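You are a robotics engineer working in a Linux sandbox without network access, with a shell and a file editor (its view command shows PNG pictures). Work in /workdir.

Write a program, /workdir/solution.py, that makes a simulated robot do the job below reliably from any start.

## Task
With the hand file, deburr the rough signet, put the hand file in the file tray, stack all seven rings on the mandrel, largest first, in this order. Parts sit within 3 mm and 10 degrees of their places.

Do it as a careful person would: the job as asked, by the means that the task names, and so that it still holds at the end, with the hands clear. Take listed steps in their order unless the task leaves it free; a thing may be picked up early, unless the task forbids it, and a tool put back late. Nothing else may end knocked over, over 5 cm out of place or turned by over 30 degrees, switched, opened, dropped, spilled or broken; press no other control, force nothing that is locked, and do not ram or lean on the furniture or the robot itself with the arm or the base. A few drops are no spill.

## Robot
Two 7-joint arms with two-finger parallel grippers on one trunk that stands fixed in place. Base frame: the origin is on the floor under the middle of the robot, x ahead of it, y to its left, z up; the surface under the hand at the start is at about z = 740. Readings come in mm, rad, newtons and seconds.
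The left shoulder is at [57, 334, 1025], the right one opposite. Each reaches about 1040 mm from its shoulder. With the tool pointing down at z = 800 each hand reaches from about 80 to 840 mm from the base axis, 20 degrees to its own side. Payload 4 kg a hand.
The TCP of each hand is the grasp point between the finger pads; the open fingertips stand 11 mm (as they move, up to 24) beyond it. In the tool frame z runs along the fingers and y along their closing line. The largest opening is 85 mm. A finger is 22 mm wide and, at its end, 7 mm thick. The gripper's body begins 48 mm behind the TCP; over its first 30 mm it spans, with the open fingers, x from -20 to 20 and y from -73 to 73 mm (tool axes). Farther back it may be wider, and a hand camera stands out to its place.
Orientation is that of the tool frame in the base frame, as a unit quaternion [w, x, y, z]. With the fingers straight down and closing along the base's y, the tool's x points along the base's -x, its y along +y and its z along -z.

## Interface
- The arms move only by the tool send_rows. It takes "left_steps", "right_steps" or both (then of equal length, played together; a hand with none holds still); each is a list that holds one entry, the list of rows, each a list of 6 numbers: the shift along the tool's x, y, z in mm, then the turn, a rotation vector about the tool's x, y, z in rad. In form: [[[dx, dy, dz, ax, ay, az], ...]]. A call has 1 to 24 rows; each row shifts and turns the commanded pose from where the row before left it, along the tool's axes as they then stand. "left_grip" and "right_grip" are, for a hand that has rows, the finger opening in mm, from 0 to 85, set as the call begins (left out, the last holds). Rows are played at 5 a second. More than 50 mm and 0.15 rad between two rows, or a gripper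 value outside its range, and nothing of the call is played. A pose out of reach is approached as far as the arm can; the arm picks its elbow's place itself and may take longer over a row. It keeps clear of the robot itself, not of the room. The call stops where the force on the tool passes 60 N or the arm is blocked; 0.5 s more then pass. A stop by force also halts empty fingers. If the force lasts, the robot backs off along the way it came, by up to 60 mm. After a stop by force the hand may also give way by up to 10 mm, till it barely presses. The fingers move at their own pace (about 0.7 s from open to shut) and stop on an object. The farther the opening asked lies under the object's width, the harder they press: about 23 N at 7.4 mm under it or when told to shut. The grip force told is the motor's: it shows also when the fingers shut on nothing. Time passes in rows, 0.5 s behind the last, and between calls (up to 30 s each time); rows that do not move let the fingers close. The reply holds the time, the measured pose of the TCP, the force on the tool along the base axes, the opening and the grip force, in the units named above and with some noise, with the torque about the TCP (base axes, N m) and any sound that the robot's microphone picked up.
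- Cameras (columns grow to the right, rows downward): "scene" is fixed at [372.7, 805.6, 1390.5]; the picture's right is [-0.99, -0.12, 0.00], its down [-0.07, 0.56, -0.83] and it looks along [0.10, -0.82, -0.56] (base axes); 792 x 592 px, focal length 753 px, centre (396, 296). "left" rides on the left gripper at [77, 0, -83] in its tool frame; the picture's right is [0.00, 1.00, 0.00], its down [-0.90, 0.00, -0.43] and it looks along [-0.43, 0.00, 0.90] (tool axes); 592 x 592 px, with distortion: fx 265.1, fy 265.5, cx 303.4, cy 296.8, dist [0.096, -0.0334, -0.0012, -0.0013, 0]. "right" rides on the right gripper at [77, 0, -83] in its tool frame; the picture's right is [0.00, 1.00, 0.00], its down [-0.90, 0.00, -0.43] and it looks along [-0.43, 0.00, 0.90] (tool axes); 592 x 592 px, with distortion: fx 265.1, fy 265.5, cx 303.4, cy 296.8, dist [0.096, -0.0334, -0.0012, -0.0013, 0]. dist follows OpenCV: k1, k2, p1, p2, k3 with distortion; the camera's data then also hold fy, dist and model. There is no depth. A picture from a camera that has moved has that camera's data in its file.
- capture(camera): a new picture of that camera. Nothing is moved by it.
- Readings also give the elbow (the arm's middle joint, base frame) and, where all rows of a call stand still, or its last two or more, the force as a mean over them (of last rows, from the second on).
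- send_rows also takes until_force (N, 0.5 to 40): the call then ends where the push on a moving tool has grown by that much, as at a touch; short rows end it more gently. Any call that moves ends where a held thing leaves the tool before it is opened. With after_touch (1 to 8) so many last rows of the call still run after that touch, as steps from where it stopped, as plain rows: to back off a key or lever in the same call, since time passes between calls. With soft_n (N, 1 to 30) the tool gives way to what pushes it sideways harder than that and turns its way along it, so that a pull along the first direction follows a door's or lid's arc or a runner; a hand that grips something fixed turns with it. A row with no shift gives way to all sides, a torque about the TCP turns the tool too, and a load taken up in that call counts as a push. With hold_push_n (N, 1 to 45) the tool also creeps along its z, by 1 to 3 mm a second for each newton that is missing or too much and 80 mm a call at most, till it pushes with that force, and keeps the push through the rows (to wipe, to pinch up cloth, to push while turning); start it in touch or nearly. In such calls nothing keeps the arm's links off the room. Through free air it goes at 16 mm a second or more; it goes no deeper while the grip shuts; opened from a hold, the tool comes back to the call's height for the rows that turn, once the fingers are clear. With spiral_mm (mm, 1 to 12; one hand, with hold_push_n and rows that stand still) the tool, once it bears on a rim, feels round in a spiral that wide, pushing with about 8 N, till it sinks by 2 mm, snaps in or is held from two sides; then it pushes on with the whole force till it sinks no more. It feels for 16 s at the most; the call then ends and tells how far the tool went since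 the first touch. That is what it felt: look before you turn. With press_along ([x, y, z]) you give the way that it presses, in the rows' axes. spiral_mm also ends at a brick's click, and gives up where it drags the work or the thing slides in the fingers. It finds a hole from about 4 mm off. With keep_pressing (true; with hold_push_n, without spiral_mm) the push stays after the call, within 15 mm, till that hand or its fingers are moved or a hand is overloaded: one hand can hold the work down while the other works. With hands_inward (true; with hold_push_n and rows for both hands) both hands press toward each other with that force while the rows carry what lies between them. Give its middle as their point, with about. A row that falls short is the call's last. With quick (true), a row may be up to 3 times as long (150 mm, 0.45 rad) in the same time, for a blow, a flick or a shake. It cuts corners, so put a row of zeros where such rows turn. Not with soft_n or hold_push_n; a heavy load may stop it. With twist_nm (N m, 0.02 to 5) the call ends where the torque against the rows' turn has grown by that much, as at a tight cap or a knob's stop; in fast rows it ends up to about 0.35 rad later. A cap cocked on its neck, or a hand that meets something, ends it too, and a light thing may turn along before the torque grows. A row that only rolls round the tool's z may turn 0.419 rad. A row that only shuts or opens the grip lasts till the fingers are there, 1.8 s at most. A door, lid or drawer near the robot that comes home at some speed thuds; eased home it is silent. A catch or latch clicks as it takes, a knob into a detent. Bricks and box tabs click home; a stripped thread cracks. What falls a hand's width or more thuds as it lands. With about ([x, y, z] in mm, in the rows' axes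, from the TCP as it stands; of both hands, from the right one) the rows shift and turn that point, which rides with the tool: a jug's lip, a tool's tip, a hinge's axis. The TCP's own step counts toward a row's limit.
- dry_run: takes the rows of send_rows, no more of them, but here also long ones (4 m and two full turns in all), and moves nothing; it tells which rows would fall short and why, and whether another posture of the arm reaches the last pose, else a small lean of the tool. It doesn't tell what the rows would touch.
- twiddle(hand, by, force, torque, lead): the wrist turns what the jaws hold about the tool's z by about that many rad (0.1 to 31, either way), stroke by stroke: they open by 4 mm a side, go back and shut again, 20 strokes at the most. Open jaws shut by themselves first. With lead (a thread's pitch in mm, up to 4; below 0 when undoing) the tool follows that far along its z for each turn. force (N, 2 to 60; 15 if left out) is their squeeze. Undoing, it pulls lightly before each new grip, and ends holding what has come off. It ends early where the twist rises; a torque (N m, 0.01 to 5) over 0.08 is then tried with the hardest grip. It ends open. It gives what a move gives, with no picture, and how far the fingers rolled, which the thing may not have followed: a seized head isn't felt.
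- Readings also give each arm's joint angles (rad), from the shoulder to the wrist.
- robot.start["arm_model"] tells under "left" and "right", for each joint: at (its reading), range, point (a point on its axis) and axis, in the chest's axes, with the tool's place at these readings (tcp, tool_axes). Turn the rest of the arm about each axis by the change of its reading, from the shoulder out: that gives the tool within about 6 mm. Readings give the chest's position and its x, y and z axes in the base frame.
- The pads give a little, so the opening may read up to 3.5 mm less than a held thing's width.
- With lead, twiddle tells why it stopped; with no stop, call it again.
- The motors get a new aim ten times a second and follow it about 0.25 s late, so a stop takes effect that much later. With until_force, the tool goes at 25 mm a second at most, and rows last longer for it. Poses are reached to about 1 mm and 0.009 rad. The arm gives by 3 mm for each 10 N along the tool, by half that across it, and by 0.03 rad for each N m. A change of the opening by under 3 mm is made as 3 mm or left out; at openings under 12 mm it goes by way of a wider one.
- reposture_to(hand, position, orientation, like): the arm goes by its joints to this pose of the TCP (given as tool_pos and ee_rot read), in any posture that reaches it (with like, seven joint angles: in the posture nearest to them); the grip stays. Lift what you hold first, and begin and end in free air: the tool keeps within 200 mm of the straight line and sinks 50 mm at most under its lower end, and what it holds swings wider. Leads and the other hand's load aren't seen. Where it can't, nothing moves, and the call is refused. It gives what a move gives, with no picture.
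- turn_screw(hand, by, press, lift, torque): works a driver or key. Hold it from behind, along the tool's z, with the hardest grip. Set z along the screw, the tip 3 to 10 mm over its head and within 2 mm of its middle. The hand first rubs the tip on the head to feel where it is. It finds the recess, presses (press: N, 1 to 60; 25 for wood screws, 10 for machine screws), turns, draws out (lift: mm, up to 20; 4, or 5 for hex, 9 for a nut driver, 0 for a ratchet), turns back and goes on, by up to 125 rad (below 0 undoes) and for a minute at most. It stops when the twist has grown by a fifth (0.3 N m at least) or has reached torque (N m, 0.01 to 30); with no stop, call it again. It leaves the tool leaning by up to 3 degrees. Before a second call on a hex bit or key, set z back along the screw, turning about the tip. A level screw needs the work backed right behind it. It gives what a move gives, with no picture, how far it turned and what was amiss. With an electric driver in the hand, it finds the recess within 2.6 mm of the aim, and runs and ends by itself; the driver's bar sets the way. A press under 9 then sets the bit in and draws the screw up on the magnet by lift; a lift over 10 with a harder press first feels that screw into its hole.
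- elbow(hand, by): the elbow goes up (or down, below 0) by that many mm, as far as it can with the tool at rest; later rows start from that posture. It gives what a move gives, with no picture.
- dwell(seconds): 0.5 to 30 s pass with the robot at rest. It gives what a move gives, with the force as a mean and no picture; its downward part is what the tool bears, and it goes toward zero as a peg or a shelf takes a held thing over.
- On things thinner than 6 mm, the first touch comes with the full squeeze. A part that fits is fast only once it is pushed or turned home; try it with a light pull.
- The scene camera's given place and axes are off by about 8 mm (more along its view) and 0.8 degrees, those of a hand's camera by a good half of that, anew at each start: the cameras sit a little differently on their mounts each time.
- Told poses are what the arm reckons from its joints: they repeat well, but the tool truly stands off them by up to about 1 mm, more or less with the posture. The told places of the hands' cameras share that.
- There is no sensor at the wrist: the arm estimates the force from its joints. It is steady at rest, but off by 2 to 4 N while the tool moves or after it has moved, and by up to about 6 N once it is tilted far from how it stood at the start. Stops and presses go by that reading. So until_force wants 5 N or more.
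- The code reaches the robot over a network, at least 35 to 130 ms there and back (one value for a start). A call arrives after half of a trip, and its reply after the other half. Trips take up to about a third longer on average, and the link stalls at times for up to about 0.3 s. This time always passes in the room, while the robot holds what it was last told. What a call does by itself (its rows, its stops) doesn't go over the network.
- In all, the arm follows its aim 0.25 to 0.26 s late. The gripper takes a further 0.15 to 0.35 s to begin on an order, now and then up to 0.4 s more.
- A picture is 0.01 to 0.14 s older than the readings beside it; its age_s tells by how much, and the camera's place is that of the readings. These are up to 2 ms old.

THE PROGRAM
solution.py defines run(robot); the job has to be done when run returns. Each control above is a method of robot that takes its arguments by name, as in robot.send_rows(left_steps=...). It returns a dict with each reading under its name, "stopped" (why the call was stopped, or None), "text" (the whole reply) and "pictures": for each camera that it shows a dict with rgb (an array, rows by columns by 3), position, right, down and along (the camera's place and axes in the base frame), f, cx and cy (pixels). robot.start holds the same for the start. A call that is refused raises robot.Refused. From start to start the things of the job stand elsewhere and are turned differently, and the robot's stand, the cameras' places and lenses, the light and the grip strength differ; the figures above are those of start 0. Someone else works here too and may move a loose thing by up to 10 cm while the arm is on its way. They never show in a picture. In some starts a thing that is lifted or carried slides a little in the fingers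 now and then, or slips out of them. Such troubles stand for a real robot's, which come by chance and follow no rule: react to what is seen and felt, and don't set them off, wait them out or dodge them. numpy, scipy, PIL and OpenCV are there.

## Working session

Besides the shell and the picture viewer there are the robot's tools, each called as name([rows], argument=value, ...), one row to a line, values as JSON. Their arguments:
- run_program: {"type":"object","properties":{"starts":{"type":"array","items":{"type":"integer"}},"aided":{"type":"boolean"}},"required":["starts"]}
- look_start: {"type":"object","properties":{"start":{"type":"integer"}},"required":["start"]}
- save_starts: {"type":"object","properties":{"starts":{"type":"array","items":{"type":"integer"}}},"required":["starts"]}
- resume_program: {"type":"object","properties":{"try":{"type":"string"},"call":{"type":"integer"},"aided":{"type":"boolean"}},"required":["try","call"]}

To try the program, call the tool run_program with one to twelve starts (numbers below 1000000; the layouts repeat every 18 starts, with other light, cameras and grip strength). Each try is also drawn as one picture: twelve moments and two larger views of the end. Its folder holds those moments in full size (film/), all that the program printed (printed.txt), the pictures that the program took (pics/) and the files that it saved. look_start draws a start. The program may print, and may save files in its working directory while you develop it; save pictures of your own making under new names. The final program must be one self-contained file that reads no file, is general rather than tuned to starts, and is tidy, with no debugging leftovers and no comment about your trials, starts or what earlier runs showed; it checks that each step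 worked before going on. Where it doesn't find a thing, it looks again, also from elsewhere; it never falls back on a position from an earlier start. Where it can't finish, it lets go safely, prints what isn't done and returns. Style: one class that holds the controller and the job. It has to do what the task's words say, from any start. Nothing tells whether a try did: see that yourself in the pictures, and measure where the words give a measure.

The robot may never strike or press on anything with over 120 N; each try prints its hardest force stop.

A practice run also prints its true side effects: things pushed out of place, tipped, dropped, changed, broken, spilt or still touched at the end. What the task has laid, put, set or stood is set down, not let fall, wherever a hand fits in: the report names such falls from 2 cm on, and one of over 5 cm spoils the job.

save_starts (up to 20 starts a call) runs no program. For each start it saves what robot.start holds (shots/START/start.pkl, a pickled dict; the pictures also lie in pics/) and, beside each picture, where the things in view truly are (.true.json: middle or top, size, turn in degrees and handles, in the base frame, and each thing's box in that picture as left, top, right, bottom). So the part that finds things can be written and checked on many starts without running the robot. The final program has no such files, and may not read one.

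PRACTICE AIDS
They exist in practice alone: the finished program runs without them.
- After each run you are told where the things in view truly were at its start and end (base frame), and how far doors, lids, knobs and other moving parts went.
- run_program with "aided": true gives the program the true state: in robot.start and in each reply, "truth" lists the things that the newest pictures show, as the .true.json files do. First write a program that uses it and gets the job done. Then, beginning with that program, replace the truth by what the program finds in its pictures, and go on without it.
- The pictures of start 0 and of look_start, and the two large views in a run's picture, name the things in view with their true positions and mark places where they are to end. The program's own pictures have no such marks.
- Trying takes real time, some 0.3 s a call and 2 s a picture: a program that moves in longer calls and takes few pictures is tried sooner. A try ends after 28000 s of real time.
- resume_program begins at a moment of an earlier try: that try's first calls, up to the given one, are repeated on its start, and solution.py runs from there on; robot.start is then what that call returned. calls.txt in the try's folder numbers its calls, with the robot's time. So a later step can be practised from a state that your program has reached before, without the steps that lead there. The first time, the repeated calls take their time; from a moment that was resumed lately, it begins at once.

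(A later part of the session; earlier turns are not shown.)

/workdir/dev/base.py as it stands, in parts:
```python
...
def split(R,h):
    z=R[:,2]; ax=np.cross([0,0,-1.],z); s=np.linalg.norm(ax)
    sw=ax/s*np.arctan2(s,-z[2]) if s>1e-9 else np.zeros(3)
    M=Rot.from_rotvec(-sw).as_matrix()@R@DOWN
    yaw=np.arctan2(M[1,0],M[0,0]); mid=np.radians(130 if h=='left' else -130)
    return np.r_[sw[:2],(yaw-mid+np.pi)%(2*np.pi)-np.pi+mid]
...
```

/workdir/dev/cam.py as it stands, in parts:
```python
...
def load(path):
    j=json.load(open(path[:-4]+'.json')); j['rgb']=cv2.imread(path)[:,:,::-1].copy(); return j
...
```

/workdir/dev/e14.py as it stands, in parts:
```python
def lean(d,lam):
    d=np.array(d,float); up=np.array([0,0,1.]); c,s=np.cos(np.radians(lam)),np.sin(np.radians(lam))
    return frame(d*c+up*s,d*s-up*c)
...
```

```bash
cd /workdir; cat > dev/p1_geo.py <<'E'
"""Deburr the signet, put the hand file in its tray and stack the seven rings on the mandrel.

Lengths are in mm, angles in degrees. A hand's pose is [x, y, z, heading, lean]: the fingers close
along a level line, the camera stands out toward the heading, and the fingers point that way by the
lean. Everything on the table is located in the hand cameras' pictures.
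"""
import itertools
from types import SimpleNamespace

import cv2
import numpy as np
from scipy.ndimage import map_coordinates
from scipy.optimize import least_squares, minimize
from scipy.spatial.transform import Rotation

SIDE = {"left": 1, "right": -1}
OTHER = {"left": "right", "right": "left"}
UP = np.array([0.0, 0.0, 1.0])
STILL = [0.0] * 6

# The robot, in tool axes where they are points.
CAMERA = np.array([77.0, 0.0, -83.0])
FINGER_END = np.array([0.0, 0.0, 24.0])
FINGER_CORNER = np.array([-11.0, 0.0, 24.0])
WRIST = np.array([0.0, 0.0, -312.0])
FINGERS_IN_PICTURE = np.array([
    [0, 455], [100, 425], [130, 385], [185, 335], [240, 335], [240, 400], [225, 490], [375, 490],
    [365, 400], [365, 335], [425, 335], [480, 385], [500, 425], [592, 455], [592, 592], [0, 592]])

# The things of the job.
TABLE = 740.0
AREA_MIDDLE, AREA_HALF = np.array([590.0, 0.0]), np.array([300.0, 450.0])
RIM_RADII = (12.5, 11.77, 11.15, 10.33, 9.7, 8.84, 8.17)
SIGNET, SIGNET_FACE, SIGNET_FACE_HALF = 2, 11.1, 8.0
RING_HEIGHT, RING_HALF_WALL = 10.5, 0.85
BASE_RADIUS, BASE_TOP, FIRST_SEAT, SEAT_PITCH, MANDREL_TIP = 35.0, 748.0, 762.0, 14.0, 865.5
BLOCK_HALF, BLOCK_TOP = np.array([35.0, 45.0]), 754.0
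TRAY_HALF, TRAY_TOP, TRAY_FLOOR = np.array([127.0, 37.0]), 754.0, 744.0
FILE_HALF, HANDLE_HALF, HANDLE_MIDDLE = np.array([101.5, 8.5]), np.array([43.7, 8.5]), -57.8


class Setback(Exception):
    """A step that did not work."""


# ---------------------------------------------------------------- geometry

def toward(angle):
    return np.array([np.cos(np.radians(angle)), np.sin(np.radians(angle))])


def turned(points, angle):
    c, s = toward(angle)
    return np.asarray(points, float) @ np.array([[c, s], [-s, c]])


def wrapped(angle, middle=0.0):
    return (angle - middle + 180.0) % 360.0 - 180.0 + middle


def at_height(points, z):
    points = np.asarray(points, float)
    return np.concatenate([points, np.broadcast_to(z, points.shape[:-1])[..., None]], axis=-1)


def tool_axes(heading, lean):
    ahead, (c, s) = np.append(toward(heading), 0.0), toward(lean)
    x, z = ahead * c + UP * s, ahead * s - UP * c
    return np.column_stack([x, np.cross(z, x), z])


def pose_with(tool_point, place, heading, lean):
    """The pose that brings a point of the tool to a place."""
    return np.r_[place - tool_axes(heading, lean) @ tool_point, heading, lean]


def shifted(pose, xy=(0.0, 0.0), z=0.0):
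    return pose + np.r_[xy, z, 0.0, 0.0]


def solid(middle, top, half=(0.0, 0.0), yaw=0.0, radius=0.0):
    """A thing that stands on the table, with a rounded rectangle as its footprint."""
    return SimpleNamespace(middle=np.array(middle, float), top=top, half=np.array(half, float), yaw=yaw,
                           radius=radius)


def footprint_distance(thing, points):
    beyond = np.abs(turned(points - thing.middle, -thing.yaw)) - thing.half
    return np.linalg.norm(np.maximum(beyond, 0.0), axis=-1) - thing.radius


def hand_points(opening):
    """Points on the surface of the fingers, the gripper, its camera and the wrist, in tool axes."""
    inner, points = opening / 2, []
    for z, thickness in ((24, 7), (18, 7), (12, 7.5), (6, 8), (0, 10), (-6, 14), (-14, 20)):
        points += [(x, s * (inner + y), z) for x in (-11, -5.5, 0, 5.5, 11) for y in (0, thickness)
                   for s in (-1, 1)]
    for z, half in ((-26, inner + 34), (-40, 68), (-55, 68), (-72, 50)):
        points += [(x, y, z) for x in (-20, 0, 20) for y in np.linspace(-half, half, 11)]
    points += [(x, y, z) for x in (-62, -45) for y in (-25, 0, 25) for z in (-75, -95, -115)]
    points += [(x, y, z) for x, z in ((65, -89), (89, -77), (101, -102)) for y in (-15, 0, 15)]
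    points += [(90, y, -150) for y in (-45, 0, 45)]
    points += [(*(46 * toward(a)), z) for a in range(0, 360, 30) for z in range(-95, -360, -25)]
    return np.array(points, float)


# ---------------------------------------------------------------- outlines, as points and their normals

def circle_outline(radius, count=48):
    normals = toward((np.arange(count) + 0.5) * 360.0 / count - 180.0).T
    return radius * normals, normals


def box_outline(half):
    points, normals = [], []
    for axis, sign in itertools.product((0, 1), (-1, 1)):
        normal, along = sign * np.eye(2)[axis], np.eye(2)[1 - axis]
        for t in np.linspace(-1, 1, 3 + int(half[1 - axis] / 4)) * (half[1 - axis] - 4):
            points.append(normal * half[axis] + along * t)
            normals.append(normal)
    return np.array(points), np.array(normals)


def rim_outline(size):
    """The middle line of a ring's upper rim; the signet has its flat face toward +x."""
    points, normals = circle_outline(RIM_RADII[size])
    if size != SIGNET:
        return points, normals
    corner = np.degrees(np.arctan2(SIGNET_FACE_HALF, SIGNET_FACE))
    flank = corner + np.degrees(np.arccos(RIM_RADII[size] / np.hypot(SIGNET_FACE, SIGNET_FACE_HALF)))
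    rays = normals.copy()
    for i, angle in enumerate(np.degrees(np.arctan2(rays[:, 1], rays[:, 0]))):
        if abs(angle) < flank:
            on_face = abs(angle) < corner
            normals[i] = toward(0.0 if on_face else np.copysign(flank, angle))
            points[i] = rays[i] * (SIGNET_FACE if on_face else RIM_RADII[size]) / (rays[i] @ normals[i])
    return points, normals

E
cat > dev/p2_vis.py <<'E'

# ---------------------------------------------------------------- pictures

def make_view(picture):
    u, _, vt = np.linalg.svd(np.array([picture["right"], picture["down"], picture["along"]], float).T)
    rgb = np.ascontiguousarray(picture["rgb"])
    free = cv2.fillPoly(np.ones(rgb.shape[:2], np.uint8), [FINGERS_IN_PICTURE], 0)
    lens = np.array([[picture["f"], 0, picture["cx"]], [0, picture["fy"], picture["cy"]], [0, 0, 1]], float)
    place = np.array(picture["position"], float)
    return SimpleNamespace(rgb=rgb, free=free, lens=lens, dist=np.array(picture["dist"], float),
                           told_place=place, told_axes=u @ vt, place=place, axes=u @ vt, wood=np.zeros(3))


def remount(view, mount):
    """Corrects a view by its camera's mounting error: a shift, and a turn as the shift it makes 200 mm away."""
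    view.place = view.told_place + view.told_axes @ mount[:3]
    view.axes = view.told_axes @ Rotation.from_rotvec(mount[3:] / 200.0).as_matrix()


def project(view, points):
    q = (points - view.place) @ view.axes
    depth = np.maximum(q[..., 2], 1e-3)
    x, y = q[..., 0] / depth, q[..., 1] / depth
    k1, k2, p1, p2 = view.dist[:4]
    r2 = x * x + y * y
    gain = np.where(r2 < 3, 1 + k1 * r2 + k2 * r2 * r2, 10.0)
    u = x * gain + 2 * p1 * x * y + p2 * (r2 + 2 * x * x)
    v = y * gain + p1 * (r2 + 2 * y * y) + 2 * p2 * x * y
    return np.stack([view.lens[0, 0] * u + view.lens[0, 2], view.lens[1, 1] * v + view.lens[1, 2]], axis=-1)


def on_plane(view, pixels, z):
    flat = cv2.undistortPointsIter(pixels.reshape(-1, 1, 2), view.lens, view.dist, None, None, (3, 20, 1e-6))
    rays = at_height(flat.reshape(-1, 2), 1.0) @ view.axes.T
    return view.place + rays * ((z - view.place[2]) / rays[:, 2:])


def grid(middle, half, step):
    """Table coordinates of a map whose rows run along x and whose columns run along y."""
    half = np.broadcast_to(half, 2)
    xs, ys = (middle[i] - half[i] + step * np.arange(int(2 * half[i] / step) + 1) for i in (0, 1))
    return np.stack(np.meshgrid(xs, ys, indexing="ij"), axis=-1)


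def tones(view, points):
    """Log colours at a 2-D array of points, against the table's wood; NaN where the view is of no use."""
    pixels = project(view, points).astype(np.float32)
    u, v = pixels[..., 0], pixels[..., 1]
    colour = np.log(cv2.remap(view.rgb, u, v, cv2.INTER_CUBIC) + np.float32(6)) - view.wood
    offset = points - view.place
    steep = np.hypot(offset[..., 0], offset[..., 1]) < -1.2 * offset[..., 2]
    colour[~steep | (cv2.remap(view.free, u, v, cv2.INTER_NEAREST) == 0)] = np.nan
    return colour.astype(np.float32)


def mosaic(views, points):
    """The median over the views of the tones at these points."""
    stack = np.sort([tones(view, points) for view in views], axis=0)
    count = np.isfinite(stack).sum(axis=0, keepdims=True)
    low, high = (np.take_along_axis(stack, np.maximum(i, 0), axis=0)[0] for i in ((count - 1) // 2, count // 2))
    return (low + high) / 2


def lightness(colour):
    return colour.mean(axis=-1)


def redness(colour):
    return colour[..., 0] - colour[..., 1]


def greyness(colour):
    return colour[..., 2] - colour[..., 0]


def blurred(image, sigma):
    return cv2.GaussianBlur(image, (0, 0), sigma)


def blobs(mask, points, least_width):
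    """The rectangles round a map's patches, each as a solid with its long side first."""
    kernel = cv2.getStructuringElement(cv2.MORPH_ELLIPSE, (least_width, least_width))
    count, labels = cv2.connectedComponents(cv2.morphologyEx(mask.astype(np.uint8), cv2.MORPH_OPEN, kernel))
    found = []
    for label in range(1, count):
        middle, size, yaw = cv2.minAreaRect(points[labels == label].astype(np.float32))
        found.append(solid(middle, TABLE, np.sort(size)[::-1] / 2, yaw + 90 * (size[1] > size[0])))
    return found


# ---------------------------------------------------------------- calibration on the table's grain

def grain_map(view, points):
    colour = tones(view, at_height(points, TABLE))
    seen = np.isfinite(colour[..., 0])
    colour[~seen] = np.median(colour[seen], axis=0)
    grain = blurred(lightness(colour), 1.0) - blurred(lightness(colour), 6.0)
    wood = seen & (greyness(colour) < -0.17) & (np.abs(redness(colour) - 0.18) < 0.2) & (np.abs(grain) < 0.15)
    return grain, cv2.erode(wood.astype(np.uint8), np.ones((31, 31), np.uint8), borderValue=0)


def grain_matches(first, second, search, half=12):
    """Map positions of the same bits of grain in two grain maps."""
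    reach = half + search
    common = np.pad((first[1] & second[1])[reach:-reach - 1, reach:-reach - 1], (reach, reach + 1))
    corners = cv2.goodFeaturesToTrack(first[0], 30, 0.05, 14, mask=common, blockSize=15)
    matches = []
    for col, row in [] if corners is None else corners[:, 0].astype(int):
        fit = cv2.matchTemplate(second[0][row - reach:row + reach + 1, col - reach:col + reach + 1],
                                first[0][row - half:row + half + 1, col - half:col + half + 1],
                                cv2.TM_CCOEFF_NORMED)
        i, j = np.unravel_index(fit.argmax(), fit.shape)
        if fit[i, j] < 0.75 or min(i, j) == 0 or max(i, j) == 2 * search:
            continue
        q = fit[i - 1:i + 2, j - 1:j + 2]
        slope = np.array([q[2, 1] - q[0, 1], q[1, 2] - q[1, 0]]) / 2
        mixed = (q[2, 2] + q[0, 0] - q[0, 2] - q[2, 0]) / 4
        curve = np.array([[q[2, 1] + q[0, 1] - 2 * q[1, 1], mixed], [mixed, q[1, 2] + q[1, 0] - 2 * q[1, 1]]])
        if np.linalg.eigvalsh(curve)[1] < -0.01:
            peak = np.array([row + i, col + j]) - search - np.linalg.solve(curve, slope)
            matches.append([(row, col), peak])
    return np.array(matches, float)


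def calibrate(views):
    """The mounting error that makes one camera's views agree on the table, and how many matches bear it out."""
    points, mount, pairs = grid(AREA_MIDDLE, AREA_HALF, 1.0), np.zeros(6), []

    def misfit(trial):
        for view in views:
            remount(view, trial)
        return np.concatenate([(on_plane(a, in_a, TABLE) - on_plane(b, in_b, TABLE))[:, :2].ravel()
                               for a, b, in_a, in_b in pairs])

    for search in (14, 3):
        maps, pairs = [grain_map(view, points) for view in views], []
        for i, j in itertools.combinations(range(len(views)), 2):
            matches = grain_matches(maps[i], maps[j], search)
            if len(matches):
                spots = at_height(matches + points[0, 0], TABLE)
                pairs.append((views[i], views[j], project(views[i], spots[:, 0]), project(views[j], spots[:, 1])))
        if not pairs:
            return mount, 0
        for scale in (3.0, 1.0, 0.4):
            mount = least_squares(misfit, mount, loss="cauchy", f_scale=scale).x
        agreeing = int((np.abs(misfit(mount)) < 1.0).sum()) // 2
    return mount, agreeing


# ---------------------------------------------------------------- finding the things

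def outline_map(image, step, outline, contrast):
    """For each place of a map, the mean contrast of an outline laid there. `contrast` gets a function
    that gives the map's values at some distance outside the outline."""
    points, normals = outline
    margin = int(np.abs(points).max() / step) + 12
    padded = cv2.copyMakeBorder(image, *[margin] * 4, cv2.BORDER_REPLICATE)
    centre = margin + (np.array(image.shape) - 1) / 2

    def values(point):
        return cv2.getRectSubPix(padded, image.shape[::-1], tuple((centre + point / step)[::-1]))

    return sum(contrast(lambda out: values(p + out * n)) for p, n in zip(points, normals)) / len(points)


def fit_edges(views, thing, outline, inside, reach=5.0):
    """Moves a solid onto its silhouettes in the views; `inside` maps tones to a value that is higher on the
    thing than round it. Returns the share of its edge that was met."""
    met = 0.0
    for span in (reach, 2.0):
        points, normals = (turned(part, thing.yaw) for part in outline)
        steps, rows, gaps, looked = np.arange(-span, span + 0.1, 0.25), [], [], 0
        for view in views:
            faces_camera = ((view.place[:2] - thing.middle - points) * normals).sum(axis=1) > 0
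            lines = thing.middle + points[:, None] + steps[:, None] * normals[:, None]
            profile = inside(tones(view, at_height(lines, np.where(faces_camera, TABLE, thing.top)[:, None])))
            fall = profile[:, :-4] - profile[:, 4:]
            for point, normal, line in zip(points, normals, fall):
                if np.isfinite(line).all():
                    looked += 1
                    weight = np.maximum(line - 0.6 * line.max(), 0.0)
                    if line.max() > 0.06 and 0 < line.argmax() < len(line) - 1:
                        rows.append([*normal, (point[0] * normal[1] - point[1] * normal[0]) / 50.0, 1.0])
                        gaps.append(weight @ steps[2:-2] / weight.sum())
        if len(rows) < 12:
            return 0.0
        rows, gaps = np.array(rows), np.array(gaps)
        fit = least_squares(lambda x: np.r_[rows @ x - gaps, 0.2 * x[2:]], np.zeros(4), loss="cauchy", f_scale=0.4)
        thing.middle = thing.middle + fit.x[:2]
        thing.yaw += np.degrees(fit.x[2] / 50.0)
        met = (np.abs(fit.fun[:-2]) < 0.8).sum() / looked
    return met


def darkness(colour):
    return -np.exp(lightness(colour))


def find_mandrel(views, colour, points):
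    """The mandrel, by its round black base."""
    light = np.nan_to_num(lightness(colour))
    score = outline_map(light, 1.0, circle_outline(BASE_RADIUS), lambda at: np.minimum(at(4) - at(-4), 1.0))
    base = solid(points.reshape(-1, 2)[score.argmax()], BASE_TOP, radius=BASE_RADIUS)
    if score.max() > 0.6 and fit_edges(views, base, circle_outline(BASE_RADIUS), darkness) > 0.3:
        return base
    return None


def find_block(views, mandrel):
    """The bench block near the mandrel, by the edges of its top."""
    points = grid(mandrel.middle, 190.0, 1.0)
    light = blurred(np.nan_to_num(lightness(mosaic(views, at_height(points, BLOCK_TOP)))), 0.7)
    score = outline_map(light, 1.0, box_outline(BLOCK_HALF),
                        lambda at: np.clip(at(-1.5) - at(1.5), -0.1, 0.1) - np.minimum(np.abs(at(-3) - at(-6)), 0.1))
    return solid(points.reshape(-1, 2)[score.argmax()], BLOCK_TOP, BLOCK_HALF) if score.max() > 0.02 else None


def find_tray(views, colour, points):
    """The file tray, by its dark red wood."""
    mask = (redness(colour) > 0.1) & (lightness(colour) < -0.5) & (greyness(colour) > -0.3)
    mask = cv2.morphologyEx(mask.astype(np.uint8), cv2.MORPH_CLOSE, np.ones((7, 7), np.uint8))
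    for blob in blobs(mask, points, 15):
        if np.abs(blob.half - TRAY_HALF).max() < 14:
            tray = solid(blob.middle, TRAY_TOP, TRAY_HALF, blob.yaw)
            if fit_edges(views, tray, box_outline(TRAY_HALF), darkness, reach=9.0) > 0.3:
                return tray
    return None


def find_file(views, colour, points, floor=TABLE):
    """The hand file, by its orange handle; its yaw points along the blade."""
    for blob in blobs((redness(colour) > 0.22) & (greyness(colour) < -0.3), points, 7):
        if abs(blob.half[0] - HANDLE_HALF[0]) > 14 or abs(blob.half[1] - HANDLE_HALF[1]) > 7:
            continue
        handle = solid(blob.middle, floor + 2 * HANDLE_HALF[1], HANDLE_HALF, blob.yaw)
        fit_edges(views, handle, box_outline(HANDLE_HALF), redness, reach=7.0)
        strip = np.stack(np.meshgrid(np.arange(70.0, 150.0, 4.0), [-12.0, 0.0, 12.0], indexing="ij"), axis=-1)
        brightness = {}
        for yaw in (handle.yaw, handle.yaw + 180):
            blue = mosaic(views, at_height(handle.middle + turned(strip, yaw), floor + HANDLE_HALF[1]))[..., 2]
            brightness[yaw] = np.nan_to_num(np.clip(blue[:, 1] - np.maximum(blue[:, 0], blue[:, 2]), -0.2, 0.2)).mean()
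        yaw = max(brightness, key=brightness.get)
        if brightness[yaw] > 0.02:
            return solid(handle.middle - HANDLE_MIDDLE * toward(yaw), handle.top, FILE_HALF, wrapped(yaw))
    return None


def find_card(colour, points, mandrel):
    """The foot of the instruction card behind the mandrel, as the line x = offset + slope * y."""
    pale = (greyness(colour) > 0.25) & (lightness(colour) > -0.3) & (redness(colour) > -0.35)
    pale = cv2.morphologyEx(pale.astype(np.uint8), cv2.MORPH_OPEN, np.ones((17, 31), np.uint8)) > 0
    pale &= (points[..., 0] > mandrel.middle[0] + 50) & (np.abs(points[..., 1] - mandrel.middle[1]) < 250)
    columns = np.flatnonzero(pale.any(axis=0))
    if len(columns) < 100:
        return np.array([mandrel.middle[0] + 100.0, 0.0])
    x, y = points[pale.argmax(axis=0)[columns], columns].T
    return least_squares(lambda q: q[0] + q[1] * y - x, [np.percentile(x, 30), 0.0], loss="cauchy", f_scale=4.0).x


def find_others(colour, points, known):
    """Things that are no part of the job but stand in its way."""
    mask = (lightness(colour) < -0.9) | (greyness(colour) < -0.5)
    for thing in known:
        mask &= footprint_distance(thing, points) > 6
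    return [solid(blob.middle, TABLE + 32, blob.half, blob.yaw) for blob in blobs(mask, points, 19) if blob.half[0] < 50]


def rim_image(views, points, step):
    """The mean over the views of the fine detail in blue, in which the silver rims are bright lines."""
    total, count = 0.0, 0.0
    for view in views:
        blue = tones(view, points)[..., 2]
        seen = np.isfinite(blue)
        blue[~seen] = 0.0
        level = blurred(blue, 5.0 / step) / np.maximum(blurred(seen.astype(np.float32), 5.0 / step), 1e-3)
        total, count = total + seen * np.clip(blue - level, -0.6, 0.6), count + seen
    return (total / np.maximum(count, 1.0)).astype(np.float32)


def ridge(at):
    return np.tanh((at(0.0) - np.maximum(at(-1.6), at(1.6))) / 0.15)


def fit_rim(views, middle, floor, sizes, reach):
    """The ring of one of these sizes that best explains the views near a place, with its score."""
    step = 0.25
    points = grid(middle, reach + 17.0, step)
    image = rim_image(views, at_height(points, floor + RING_HEIGHT), step)

    def score(outline, places, yaw):
        line, normals = (turned(part, yaw) for part in outline)
        cells = (places[..., None, :] + line - points[0, 0]) / step
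        return ridge(lambda out: map_coordinates(image, np.moveaxis(cells + out * normals / step, -1, 0), order=1,
                                                 mode="nearest")).mean(axis=-1)

    best, places = None, grid(middle, reach, 0.7).reshape(-1, 2)
    for size in sizes:
        outline = rim_outline(size)
        yaws = np.arange(0.0, 360.0, 12.0) if size == SIGNET else [0.0]
        coarse = np.array([score(outline, places, yaw) for yaw in yaws])
        i, j = np.unravel_index(coarse.argmax(), coarse.shape)
        first = np.r_[places[j], yaws[i] / 10]
        fit = minimize(lambda x: -score(outline, x[:2], 10 * x[2] * (size == SIGNET)), first, method="Nelder-Mead",
                       options=dict(initial_simplex=np.vstack([first, first + 0.4 * np.eye(3)]), xatol=0.01))
        if best is None or -fit.fun > best.score:
            best = solid(fit.x[:2], floor + RING_HEIGHT, radius=RIM_RADII[size] + RING_HALF_WALL,
                         yaw=wrapped(10 * fit.x[2]) * (size == SIGNET))
            best.size, best.score, best.floor = size, -fit.fun, floor
    return best


def ring_candidates(views, points, floors, step):
    """Places of a map where a thin bright circle shows, the clearest first."""
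    image = rim_image(views, at_height(points, floors + RING_HEIGHT), step)
    score = np.max([outline_map(image, step, circle_outline(radius, 24), ridge) for radius in RIM_RADII], axis=0)
    found = []
    while score.max() > 0.15 and len(found) < 14:
        cell = np.unravel_index(score.argmax(), score.shape)
        found.append((points[cell], floors[cell]))
        score[np.linalg.norm(points - points[cell], axis=-1) < 14] = -1
    return found

E
cat > /tmp/t1.py <<'E'
import sys,pickle,glob,time,numpy as np
exec(open('/workdir/dev/p1_geo.py').read()+open('/workdir/dev/p2_vis.py').read())
np.set_printoptions(precision=2,suppress=True,linewidth=170)
ims=[]
for f in sorted(glob.glob('/workdir/runs/02[01]_start*')):
    log=pickle.load(open(f+'/survey.pkl','rb')); X=pickle.load(open(f+'/cal.pkl','rb')); T={}
    for l in log:
        for t in l['truth']:
            if 'centre' in t: T[(t['name'],tuple(t['centre']))]=t
    T=list(T.values()); V=[]; t0=time.time(); print(f)
    points=grid(AREA_MIDDLE,AREA_HALF,1.0)
    for h in SIDE:
        v=[make_view(l['pic']) for i,l in enumerate(log) if l['hand']==h and i%12 in (0,1,2,3,4,5,6,8,9)]
        m,n=calibrate(v); w=np.nanmedian(mosaic(v,at_height(grid([560,40],130,4),TABLE)),axis=(0,1))
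        for u in v: u.wood=w
        print('  ',h,m-X[h][:6],n,np.exp(w)); V+=v
    t1=time.time(); col=mosaic(V,at_height(points,748.))
    M=find_mandrel(V,col,points); Bk=find_block(V,M); Tr=find_tray(V,col,points); F=find_file(V,col,points); C=find_card(col,points,M)
    tt=[t for t in T if t['name']=='file tray'][0]; tf=[t for t in T if t['name']=='hand file'][0]
    print('   mandrel',M.middle,'block',Bk and Bk.middle-M.middle,'tray',Tr and (Tr.middle-tt['centre'][:2],round(wrapped(2*(Tr.yaw-tt['yaw']))/2,1)),'file',F and (turned(F.middle-tf['centre'][:2],-F.yaw),round(wrapped(F.yaw-tf['yaw']),1)),'card',C)
    O=find_others(col,points,[t for t in (M,Tr,F) if t]); t2=time.time()
    pts=grid(AREA_MIDDLE,AREA_HALF,0.7); R=[fit_rim(V,p,fl,range(7),2.0) for p,fl in ring_candidates(V,pts,np.full(pts.shape[:2],TABLE),0.7)]
    TR=sorted([t for t in T if t['name'] in('filigree ring','plain band','rough signet')],key=lambda t:-sum(t['size'][:2]))
    print('   ',*[f"{r.size}:{r.score:.2f}({np.linalg.norm(r.middle-TR[r.size]['centre'][:2]):.1f}"+(f" {wrapped(r.yaw-TR[2]['yaw']):.0f})" if r.size==2 else ')') for r in R],f'{t1-t0:.1f} {t2-t1:.1f} {time.time()-t2:.1f}')
    im=np.clip(np.exp(np.nan_to_num(col))*[190,160,110],0,255).astype(np.uint8)
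    for t in [M,Bk,Tr,F]+O+R:
        if t: d=footprint_distance(t,points); im[(d>0.01)&(d<1.5)]=(0,255,0)
    im[np.abs(points[...,0]-C[0]-C[1]*points[...,1])<1]=(255,0,0); ims.append(im[::-1,::-1])
cv2.imwrite('/tmp/a.png',cv2.resize(np.vstack([np.hstack(ims[i:i+2]) for i in range(0,10,2)]),None,fx=0.55,fy=0.55,interpolation=cv2.INTER_AREA)[...,::-1])
E
python /tmp/t1.py
```

```text
/workdir/runs/020_start1
   left [ 0.02 -0.32  0.06 -0.22  0.01 -0.04] 681 [237.18 190.   123.  ]
   right [ 0.13 -0.09 -0.06 -0.09 -0.08 -0.11] 534 [193. 158. 103.]
   mandrel [585.73 -39.87] block [-101.   -0.] tray (array([0.66, 0.01]), np.float64(0.0)) file (array([-0.99,  0.65]), np.float64(-0.4)) card [695.5    0.06]
    6:0.98(0.4) 0:0.94(0.8) 5:0.93(0.3) 1:0.92(0.0) 4:0.86(0.6) 3:0.91(0.5) 2:0.82(0.9 2) 4:0.24(349.6) 4.3 1.4 2.9
/workdir/runs/020_start12
   left [-0.13 -0.06  0.02 -0.04  0.09 -0.09] 937 [180.  152.5 102. ]
   right [-0.31  0.02 -0.13 -0.    0.19  0.04] 809 [175.  145.   95.5]
   mandrel [584.21 -39.45] block [-101.    1.] tray (array([ 2.84, -9.87]), np.float64(-0.7)) file (array([-1.06,  1.03]), np.float64(0.1)) card [763.66   0.02]
    5:0.97(0.7) 3:0.94(0.7) 1:0.87(1.6) 6:0.85(0.7) 4:0.84(1.8) 0:0.87(0.8) 2:0.79(1.5 2) 6:0.25(349.5) 4:0.24(464.6) 6:0.21(284.2) 6:0.19(362.2) 3:0.19(195.6) 4.2 1.2 3.1
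/workdir/runs/021_start0
   left [-0.02  0.12 -0.08  0.09  0.02 -0.11] 884 [164.35 136.48  88.  ]
   right [ 0.26 -0.19 -0.02 -0.13 -0.16 -0.03] 1018 [190. 158. 103.]
   mandrel [585.07  60.15] block [-101.    0.] tray (array([0.14, 0.26]), np.float64(0.1)) file (array([-2.12,  0.21]), np.float64(-0.1)) card [746.06   0.04]
    1:0.99(0.5) 0:0.98(0.3) 6:0.95(0.7) 3:0.93(0.4) 5:0.94(0.6) 4:0.87(0.8) 2:0.96(0.2 -1) 3:0.14(587.1) 6:0.19(311.9) 4.1 1.3 2.9
/workdir/runs/021_start11
   left [ 0.12 -0.06  0.03 -0.03 -0.08 -0.12] 937 [188. 161. 113.]
   right [ 0.26  0.08 -0.09  0.03 -0.15 -0.09] 667 [180.   150.99 106.  ]
   mandrel [ 635.37 -139.68] block [-101.    0.] tray (array([0.19, 0.52]), np.float64(0.0)) file (array([ 1.24, -0.16]), np.float64(-0.7)) card [801.76  -0.07]
    0:0.99(0.3) 3:0.96(0.7) 1:0.97(0.4) 5:0.97(0.6) 6:0.95(0.5) 4:0.92(0.8) 2:0.93(1.3 1) 4.1 1.3 2.9
/workdir/runs/021_start16
   left [-0.03 -0.16 -0.01 -0.11  0.05 -0.02] 910 [171.46 152.   108.99]
   right [-12.75   0.44   0.09   0.06  -0.04  -0.06] 154 [178.   159.45 115.  ]Traceback (most recent call last):
  File "/tmp/t1.py", line 18, in <module>
    M=find_mandrel(V,col,points); Bk=find_block(V,M); Tr=find_tray(V,col,points); F=find_file(V,col,points); C=find_card(col,points,M)
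                                     ~~~~~~~~~~^^^^^
  File "<string>", line 349, in find_block
AttributeError: 'NoneType' object has no attribute 'middle'
```

```bash
cd /workdir; python - <<'E'
import pickle,glob,numpy as np
np.set_printoptions(precision=1,suppress=True)
for f in sorted(glob.glob('/workdir/runs/02[01]_start*')): print(f,pickle.load(open(f+'/cal.pkl','rb')))
E
sed -i 's/for search in (14, 3):/for search in (24, 8, 3):/' dev/p2_vis.py; python /tmp/t1.py
```

```text
/workdir/runs/020_start1 {'left': array([-3.7, -2.3, -3.9,  2. , -1.4, -0.5]), 'right': array([-0.8, -0.4, -1.6, -0.4,  0.2, -0.7])}
/workdir/runs/020_start12 {'left': array([-2. ,  3.8, -7.1, -0. , -2.3,  0.5]), 'right': array([-0.4, -0.3,  4.5, -1.1,  0.1,  0.3])}
/workdir/runs/021_start0 {'left': array([-7.2, -0.3, -0.3,  1.9, -0.2,  0.2]), 'right': array([-3.6,  0.6,  1.4,  0.1,  0.1, -0.7])}
/workdir/runs/021_start11 {'left': array([ 0.9,  4.9, -1.1, -0.8, -1.3,  0.3]), 'right': array([ 1.7, -1.2,  8.2, -0.3, -1.5,  1.6])}
/workdir/runs/021_start16 {'left': array([-2.6, -3.1, -2.5,  0.9,  0.6,  1.5]), 'right': array([ 3.5,  6.4,  5.3, -2.9,  1.1, -0.1])}
/workdir/runs/021_start17 {'left': array([-2. , -2.7, -3.2,  0.3,  0.8, -0.5]), 'right': array([5.7, 4.5, 4.6, 0.2, 1.2, 1.3])}
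/workdir/runs/021_start2 {'left': array([ 4.7,  2.9, -5.7, -0.2,  0. , -0.2]), 'right': array([ 4.2, -0.1,  0.5, -1.8,  2.1,  0.2])}
/workdir/runs/021_start3 {'left': array([-1.8,  0.9, -3.5,  0.2,  0.6,  0.7]), 'right': array([ 2.8,  3. , -1.8,  1.6, -0.8,  0.5])}
/workdir/runs/021_start6 {'left': array([ 5.4, -1.7, -0.3, -0.3,  1.2, -0.9]), 'right': array([ 0.6, -1.9,  1.7,  1.4, -1. , -0.1])}
/workdir/runs/021_start9 {'left': array([ 3.5,  3.5, -5.5,  0.2,  0.4,  1.3]), 'right': array([-4.4,  3.7,  5.2, -1.1, -0.8, -1.2])}
/workdir/runs/020_start1
   left [-0.01 -0.3   0.07 -0.21  0.02 -0.04] 679 [237.12 190.   123.  ]
   right [ 0.13 -0.08 -0.06 -0.09 -0.09 -0.11] 534 [193.   158.   102.98]
   mandrel [585.73 -39.87] block [-101.   -0.] tray (array([ 0.64, -0.  ]), np.float64(0.0)) file (array([-1.06,  0.63]), np.float64(-0.5)) card [695.51   0.06]
    6:0.98(0.4) 0:0.94(0.8) 5:0.93(0.3) 1:0.92(0.0) 4:0.86(0.6) 3:0.91(0.5) 2:0.83(0.9 2) 4:0.25(349.7) 7.5 1.6 3.1
/workdir/runs/020_start12
   left [-0.12 -0.06  0.02 -0.04  0.08 -0.08] 930 [180.  152.5 102. ]
   right [-0.31  0.06 -0.13  0.02  0.19  0.04] 809 [175.  145.   95.5]
   mandrel [584.2  -39.44] block [-101.    1.] tray (array([ 2.85, -9.88]), np.float64(-0.7)) file (array([-1.21,  1.01]), np.float64(0.0)) card [763.66   0.02]
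    5:0.97(0.7) 3:0.94(0.7) 1:0.87(1.6) 6:0.85(0.7) 4:0.84(1.8) 0:0.87(0.8) 2:0.79(1.5 2) 6:0.26(349.7) 4:0.24(464.6) 5:0.26(468.6) 6:0.19(362.2) 3:0.19(195.5) 7.1 1.4 3.8
/workdir/runs/021_start0
   left [-0.03  0.15 -0.09  0.1   0.02 -0.11] 886 [164.16 136.48  88.  ]
   right [ 0.27 -0.19 -0.02 -0.13 -0.17 -0.03] 1018 [189.99 158.   103.  ]
   mandrel [585.07  60.15] block [-101.   -0.] tray (array([0.15, 0.26]), np.float64(0.1)) file (array([-1.3 ,  0.18]), np.float64(-0.2)) card [746.06   0.04]
    1:0.99(0.5) 0:0.98(0.3) 6:0.95(0.7) 3:0.93(0.4) 5:0.94(0.6) 4:0.87(0.8) 2:0.96(0.2 -1) 3:0.14(587.1) 6:0.19(311.9) 7.6 1.5 3.5
/workdir/runs/021_start11
   left [ 0.11 -0.06  0.03 -0.03 -0.08 -0.12] 928 [188. 161. 113.]
   right [ 0.24  0.08 -0.08  0.03 -0.14 -0.09] 664 [180.   150.99 106.  ]
   mandrel [ 635.37 -139.68] block [-101.    0.] tray (array([0.19, 0.52]), np.float64(0.0)) file (array([ 1.22, -0.18]), np.float64(-0.7)) card [801.91  -0.07]
    0:0.99(0.3) 3:0.96(0.7) 1:0.97(0.4) 5:0.97(0.6) 6:0.95(0.5) 4:0.92(0.8) 2:0.93(1.3 1) 7.1 1.5 2.9
/workdir/runs/021_start16
   left [-0.03 -0.16 -0.   -0.11  0.05 -0.02] 906 [171.46 152.   109.  ]
   right [ 0.19  0.07 -0.08  0.04 -0.13 -0.07] 511 [179. 160. 115.]
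   mandrel [585.07 -41.69] block [-101.    1.] tray (array([-0.17, -1.78]), np.float64(-0.5)) file (array([-2.08, -1.27]), np.float64(-0.4)) card [747.67  -0.02]
    4:0.98(1.7) 5:0.97(1.9) 6:0.98(1.8) 3:0.98(1.5) 0:0.96(1.7) 1:0.95(1.4) 2:0.96(1.2 0) 2:0.31(406.7 34) 5:0.24(350.0) 6:0.19(209.0) 6:0.15(232.2) 6:0.18(220.5) 6.6 1.4 3.6
/workdir/runs/021_start17
   left [-0.29 -0.12  0.08 -0.07  0.19 -0.09] 881 [201.   171.12 119.  ]
   right [-0.25  0.13 -0.15  0.1   0.15  0.03] 706 [198.   175.99 127.95]
   mandrel [635.83 -89.98] block [-102.    1.] tray (array([0.62, 0.15]), np.float64(0.1)) file (array([-0.58,  0.91]), np.float64(-0.0)) card [774.22   0.15]
    6:0.98(0.7) 1:0.98(0.7) 5:0.98(0.6) 4:0.98(0.7) 3:0.98(0.8) 0:0.96(0.2) 2:0.95(1.0 2) 5:0.20(265.6) 6:0.16(245.6) 7.0 1.4 3.2
/workdir/runs/021_start2
   left [ 0.28 -0.46 -0.17 -0.32 -0.17 -0.07] 934 [203. 173. 120.]
   right [ 0.71  0.54  0.02  0.34 -0.54  0.13] 636 [186.5  158.45 111.  ]Traceback (most recent call last):
  File "/tmp/t1.py", line 18, in <module>
    M=find_mandrel(V,col,points); Bk=find_block(V,M); Tr=find_tray(V,col,points); F=find_file(V,col,points); C=find_card(col,points,M)
                                     ~~~~~~~~~~^^^^^
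  File "<string>", line 349, in find_block
AttributeError: 'NoneType' object has no attribute 'middle'
```

```bash
cd /workdir; cat > /tmp/prep.py <<'E'
import sys,pickle,glob,time,numpy as np
exec(open('/workdir/dev/p1_geo.py').read()+open('/workdir/dev/p2_vis.py').read())
D={}
for f in sorted(glob.glob('/workdir/runs/02[01]_start*')):
    log=pickle.load(open(f+'/survey.pkl','rb')); T={}
    for l in log:
        for t in l['truth']:
            if 'centre' in t: T[(t['name'],tuple(t['centre']))]=t
    V=[]
    for h in SIDE:
        v=[make_view(l['pic']) for i,l in enumerate(log) if l['hand']==h and i%12 in (0,1,2,3,4,5,6,8,9)]
        m,n=calibrate(v); w=np.nanmedian(mosaic(v,at_height(grid([560,40],130,4),TABLE)),axis=(0,1))
        for u in v: u.wood=w; u.hand=h
        V+=v
    D[f.split('_')[-1]]=(V,list(T.values()))
pickle.dump(D,open('/tmp/D.pkl','wb'))
E
python /tmp/prep.py; cat > /tmp/c.py <<'E'
import sys,pickle,glob,time,numpy as np
exec(open('/workdir/dev/p1_geo.py').read()+open('/workdir/dev/p2_vis.py').read())
D=pickle.load(open('/tmp/D.pkl','rb')); points=grid(AREA_MIDDLE,AREA_HALF,1.0)
for n,(V,T) in D.items():
    colour=mosaic(V,at_height(points,748.)); light = np.nan_to_num(lightness(colour))
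    score = outline_map(light, 1.0, circle_outline(BASE_RADIUS), lambda at: np.minimum(at(4) - at(-4), 1.0))
    p=points.reshape(-1, 2)[score.argmax()]; base=solid(p, BASE_TOP, radius=BASE_RADIUS); m=fit_edges(V, base, circle_outline(BASE_RADIUS), darkness)
    s2=score[np.linalg.norm(points-p,axis=-1)>30].max()
    print(n,p,score.max(),s2,m,base.middle)
E
python /tmp/c.py
```

```text
start1 [584. -39.] 0.67081404 0.6458284 0.7503607503607503 [585.73178685 -39.8684715 ]
start12 [584. -40.] 0.81325036 0.7075394 0.6470588235294118 [584.20181687 -39.44426725]
start0 [586.  61.] 0.7263241 0.6357189 0.8012519561815337 [585.07460513  60.15138239]
start11 [ 634. -138.] 0.66186184 0.63771814 0.8464730290456431 [ 635.37182573 -139.68192349]
start16 [585. -41.] 0.668813 0.58872104 0.6865021770682148 [585.06658661 -41.68991818]
start17 [634. -89.] 0.6247458 0.6046962 0.6719858156028369 [635.83424948 -89.97552024]
start2 [ 775. -129.] 0.66334444 0.62596065 0.16731517509727625 [ 774.50568799 -128.42727642]
start3 [682. -40.] 0.8109922 0.53556246 0.8342151675485009 [685.01628526 -40.2637778 ]
start6 [ 821. -117.] 0.73941994 0.70743746 0.22857142857142856 [ 819.54281406 -116.65812116]
start9 [685.  59.] 0.7515996 0.5450155 0.7072727272727273 [686.46042495  59.86605462]
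```

```bash
cd /workdir; python - <<'E'
s=open('dev/p2_vis.py').read()
a=s.index('def find_mandrel'); b=s.index('def find_block')
s=s[:a]+'''def peaks(score, points, least, apart, most):
    """The cells of a map's highest separate peaks, the highest first."""
    found = []
    while score.max() > least and len(found) < most:
        found.append(np.unravel_index(score.argmax(), score.shape))
        score = np.where(np.linalg.norm(points - points[found[-1]], axis=-1) < apart, -np.inf, score)
    return found


def find_mandrel(views, colour, points):
    """The mandrel, by its round black base."""
    dark = (lightness(colour) < -0.8) & (redness(colour) < 0.05)
    wood = (lightness(colour) > -0.8) & (greyness(colour) < 0.25)
    outline = circle_outline(BASE_RADIUS)
    score = outline_map(dark.astype(np.float32) - wood, 1.0, outline, lambda at: (at(-5) - at(6)) / 2)
    bases = [solid(points[cell], BASE_TOP, radius=BASE_RADIUS) for cell in peaks(score, points, 0.5, 30, 3)]
    shares = [fit_edges(views, base, outline, darkness) for base in bases]
    return bases[np.argmax(shares)] if max(shares, default=0.0) > 0.4 else None


'''+s[b:]
a=s.index('    found = []\n    while score.max() > 0.15')
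s=s[:a]+'''    return [(points[cell], floors[cell]) for cell in peaks(score, points, 0.15, 14, 12)]

'''
open('dev/p2_vis.py','w').write(s)
E
cat > /tmp/t2.py <<'E'
import sys,pickle,glob,time,numpy as np
exec(open('/workdir/dev/p1_geo.py').read()+open('/workdir/dev/p2_vis.py').read())
np.set_printoptions(precision=2,suppress=True,linewidth=170)
D=pickle.load(open('/tmp/D.pkl','rb')); points=grid(AREA_MIDDLE,AREA_HALF,1.0); ims=[]
for n,(V,T) in D.items():
    col=mosaic(V,at_height(points,748.))
    M=find_mandrel(V,col,points); Bk=find_block(V,M); Tr=find_tray(V,col,points); F=find_file(V,col,points); C=find_card(col,points,M)
    tt=[t for t in T if t['name']=='file tray'][0]; tf=[t for t in T if t['name']=='hand file'][0]
    print(n,'M',M.middle,'B',Bk and Bk.middle-M.middle,'T',Tr and np.r_[Tr.middle-tt['centre'][:2],wrapped(2*(Tr.yaw-tt['yaw']))/2],'F',F and np.r_[turned(F.middle-tf['centre'][:2],-F.yaw),wrapped(F.yaw-tf['yaw'])],'C',C)
    O=find_others(col,points,[t for t in (M,Tr,F) if t])
    im=np.clip(np.exp(np.nan_to_num(col))*[190,160,110],0,255).astype(np.uint8)
    for t in [M,Bk,Tr,F]+O:
        if t: d=footprint_distance(t,points); im[(d>0.01)&(d<1.5)]=(0,255,0)
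    im[np.abs(points[...,0]-C[0]-C[1]*points[...,1])<1]=(255,0,0); ims.append(im[::-1,::-1])
cv2.imwrite('/tmp/a.png',cv2.resize(np.vstack([np.hstack(ims[i:i+2]) for i in range(0,10,2)]),None,fx=0.5,fy=0.5,interpolation=cv2.INTER_AREA)[...,::-1])
E
python /tmp/t2.py
```

```text
start1 M [585.76 -39.9 ] B [-101.    0.] T [ 0.64 -0.    0.04] F [-1.06  0.63 -0.45] C [695.51   0.06]
start12 M [584.13 -39.44] B [-101.    1.] T [ 2.85 -9.88 -0.66] F [-1.21  1.01  0.04] C [763.66   0.02]
start0 M [585.05  60.18] B [-101.    0.] T [0.15 0.26 0.1 ] F [-1.3   0.18 -0.19] C [746.06   0.04]
start11 M [ 635.34 -139.71] B [-101.    0.] T [0.19 0.52 0.03] F [ 1.22 -0.18 -0.7 ] C [801.91  -0.07]
start16 M [585.21 -41.74] B [-101.    1.] T [-0.17 -1.78 -0.45] F [-2.08 -1.27 -0.43] C [747.67  -0.02]
start17 M [635.84 -89.98] B [-102.    1.] T [0.62 0.15 0.12] F [-0.58  0.91 -0.01] C [774.22   0.15]
start2 M [584.98 -89.45] B [-101.   -0.] T [0.21 0.61 0.1 ] F [-1.04 -0.7  -0.37] C [744.02   0.1 ]
start3 M [684.94 -40.28] B [-102.    1.] T [-0.17 -0.28  0.4 ] F [-1.63  0.5   0.23] C [826.77  -0.02]
start6 M [583.86 -40.83] B [-101.    1.] T [-0.28  1.15  0.49] F [-1.06 -0.76  0.1 ] C [777.55   0.03]
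start9 M [686.39  59.85] B [-102.   -1.] T None F [-1.87 -0.09  0.24] C [854.38   0.03]
```

View /tmp/a.png

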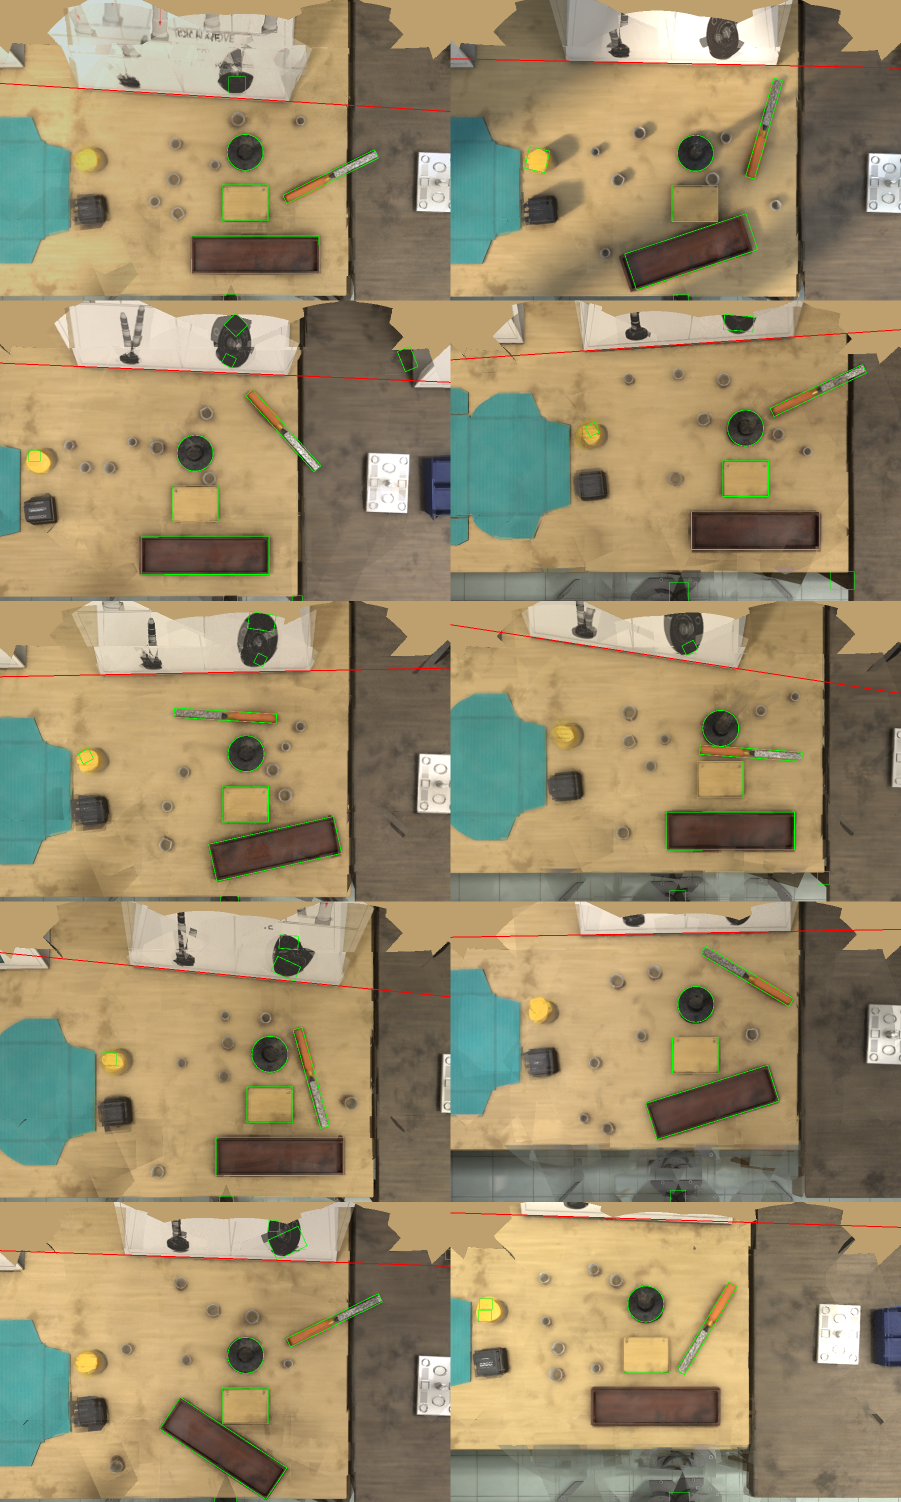

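```bash
cd /workdir; cat > /tmp/c.py <<'E'
import sys,pickle,glob,time,numpy as np
exec(open('/workdir/dev/p1_geo.py').read()+open('/workdir/dev/p2_vis.py').read())
np.set_printoptions(precision=2,suppress=True,linewidth=200)
D=pickle.load(open('/tmp/D.pkl','rb')); points=grid(AREA_MIDDLE,AREA_HALF,1.0)
for n,(V,T) in D.items():
    c=mosaic(V,at_height(points,748.)); F=np.stack([lightness(c),redness(c),greyness(c)],-1); o=[]
    M=find_mandrel(V,c,points)
    for t in T:
        if t['name'] in('file tray','tin','brooch case','hand file'):
            s=solid(t['centre'][:2],0,np.array(t['size'][:2])/2-7,t['yaw'])
            if t['name']=='hand file': s=solid(s.middle-58*toward(s.yaw),0,[35,4],s.yaw)
            o.append((t['name'][-4:],np.nanmedian(F[footprint_distance(s,points)<.1],0)))
    o.sort(key=lambda a:a[0]); o.append(('base',np.nanmedian(F[np.abs(np.linalg.norm(points-M.middle,axis=-1)-28)<4],0)))
    o.append(('dark',np.nanmedian(F[np.linalg.norm(points-M.middle-[40,-240],axis=-1)<20],0)))
    print(n,*[f'{a}{b}' for a,b in o])
E
python /tmp/c.py
```

```text
start1 case[-0.66 -0.12  0.44] file[-0.21  0.33 -0.52] tin[ 0.03 -0.11 -0.28] tray[-0.76  0.15  0.07] base[-0.92 -0.13  0.44] dark[-0.48 -0.05  0.24]
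start12 case[-0.92 -0.17  0.57] file[-0.39  0.36 -0.52] tin[ 0.03  0.05 -0.61] tray[-0.89  0.19  0.04] base[-1.15 -0.19  0.58] dark[-0.61 -0.09  0.34]
start0 case[-0.64 -0.13  0.48] file[-0.29  0.37 -0.56] tin[ 0.13  0.04 -0.48] tray[-0.73  0.13  0.11] base[-0.92 -0.13  0.46] dark[-0.44 -0.05  0.26]
start11 case[-0.72 -0.13  0.46] file[-0.38  0.38 -0.55] tin[-0.09  0.05 -0.55] tray[-0.85  0.12  0.11] base[-1.   -0.12  0.42] dark[-0.67 -0.04  0.23]
start16 case[-0.73 -0.14  0.48] file[-0.31  0.36 -0.53] tin[ 0.06  0.04 -0.56] tray[-0.78  0.15  0.06] base[-0.95 -0.13  0.44] dark[-0.53 -0.04  0.22]
start17 case[-0.66 -0.14  0.44] file[-0.3   0.35 -0.55] tin[-0.06  0.01 -0.44] tray[-0.88  0.15  0.04] base[-1.06 -0.13  0.4 ] dark[-0.68 -0.05  0.21]
start2 case[-0.76 -0.12  0.44] file[-0.31  0.36 -0.55] tin[ 0.02  0.03 -0.5 ] tray[-0.82  0.17  0.02] base[-0.95 -0.13  0.42] dark[-0.58 -0.05  0.21]
start3 case[-0.48 -0.14  0.49] file[-0.36  0.37 -0.56] tin[ 0.1   0.05 -0.52] tray[-0.81  0.16  0.07] base[-1.15 -0.14  0.48] dark[-0.69 -0.05  0.24]
start6 case[-0.69 -0.14  0.47] file[-0.31  0.37 -0.54] tin[ 0.12  0.04 -0.54] tray[-0.78  0.16  0.06] base[-0.95 -0.14  0.46] dark[-0.54 -0.05  0.25]
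start9 case[-0.46 -0.15  0.48] file[-0.1   0.35 -0.57] tin[ 0.2   0.03 -0.53] tray[-0.56  0.12  0.1 ] base[-0.92 -0.14  0.45] dark[-0.33 -0.06  0.23]
```

```bash
cd /workdir; python - <<'E'
s=open('dev/p2_vis.py').read()
s=s.replace('''    dark = (lightness(colour) < -0.8) & (redness(colour) < 0.05)
    wood = (lightness(colour) > -0.8) & (greyness(colour) < 0.25)
''','''    dark = (lightness(colour) < -0.6) & (greyness(colour) > 0.28)
    wood = (greyness(colour) < 0.25) & ~dark
''')
s=s.replace("(redness(colour) > 0.1) & (lightness(colour) < -0.5) & (greyness(colour) > -0.3)","(redness(colour) > 0.04) & (lightness(colour) < -0.3) & (greyness(colour) > -0.15)")
s=s.replace("np.ones((7, 7), np.uint8))\n    for blob in blobs(mask, points, 15)","np.ones((13, 13), np.uint8))\n    for blob in blobs(mask, points, 25)")
s=s.replace("mask = (lightness(colour) < -0.9) | (greyness(colour) < -0.5)","mask = (lightness(colour) < -0.35) & (greyness(colour) > 0.37) | (greyness(colour) < -0.25)")
s=s.replace("for blob in blobs(mask, points, 19) if blob.half[0] < 50]","for blob in blobs(mask, points, 25) if blob.half[0] < 50]")
open('dev/p2_vis.py','w').write(s)
E
python /tmp/t2.py
```

```text
start1 M [585.69 -39.91] B [-101.   -0.] T [0.62 0.05 0.05] F [-1.06  0.63 -0.45] C [695.51   0.06]
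start12 M [584.13 -39.44] B [-101.    1.] T [-0.65  0.49 -0.66] F [-1.21  1.01  0.04] C [763.66   0.02]
start0 M [585.06  60.14] B [-101.    0.] T [0.14 0.26 0.1 ] F [-1.3   0.18 -0.19] C [746.06   0.04]
start11 M [ 635.38 -139.7 ] B [-101.   -0.] T [0.19 0.52 0.03] F [ 1.22 -0.18 -0.7 ] C [801.91  -0.07]
start16 M [585.07 -41.69] B [-101.    1.] T None F [-2.08 -1.27 -0.43] C [747.67  -0.02]
start17 M [635.86 -89.98] B [-102.    1.] T [0.62 0.15 0.12] F [-0.58  0.91 -0.01] C [774.22   0.15]
start2 M [585.01 -89.44] B [-101.   -0.] T [0.21 0.61 0.1 ] F [-1.04 -0.7  -0.37] C [744.02   0.1 ]
start3 M [684.94 -40.28] B [-102.    1.] T [-0.16 -0.27  0.39] F [-1.63  0.5   0.23] C [826.77  -0.02]
start6 M [583.82 -40.8 ] B [-101.    1.] T [-0.62  0.64  0.49] F [-1.06 -0.76  0.1 ] C [777.55   0.03]
start9 M [686.45  59.88] B [-102.   -1.] T [ 1.18 -0.26 -0.05] F [-1.87 -0.09  0.24] C [854.38   0.03]
```

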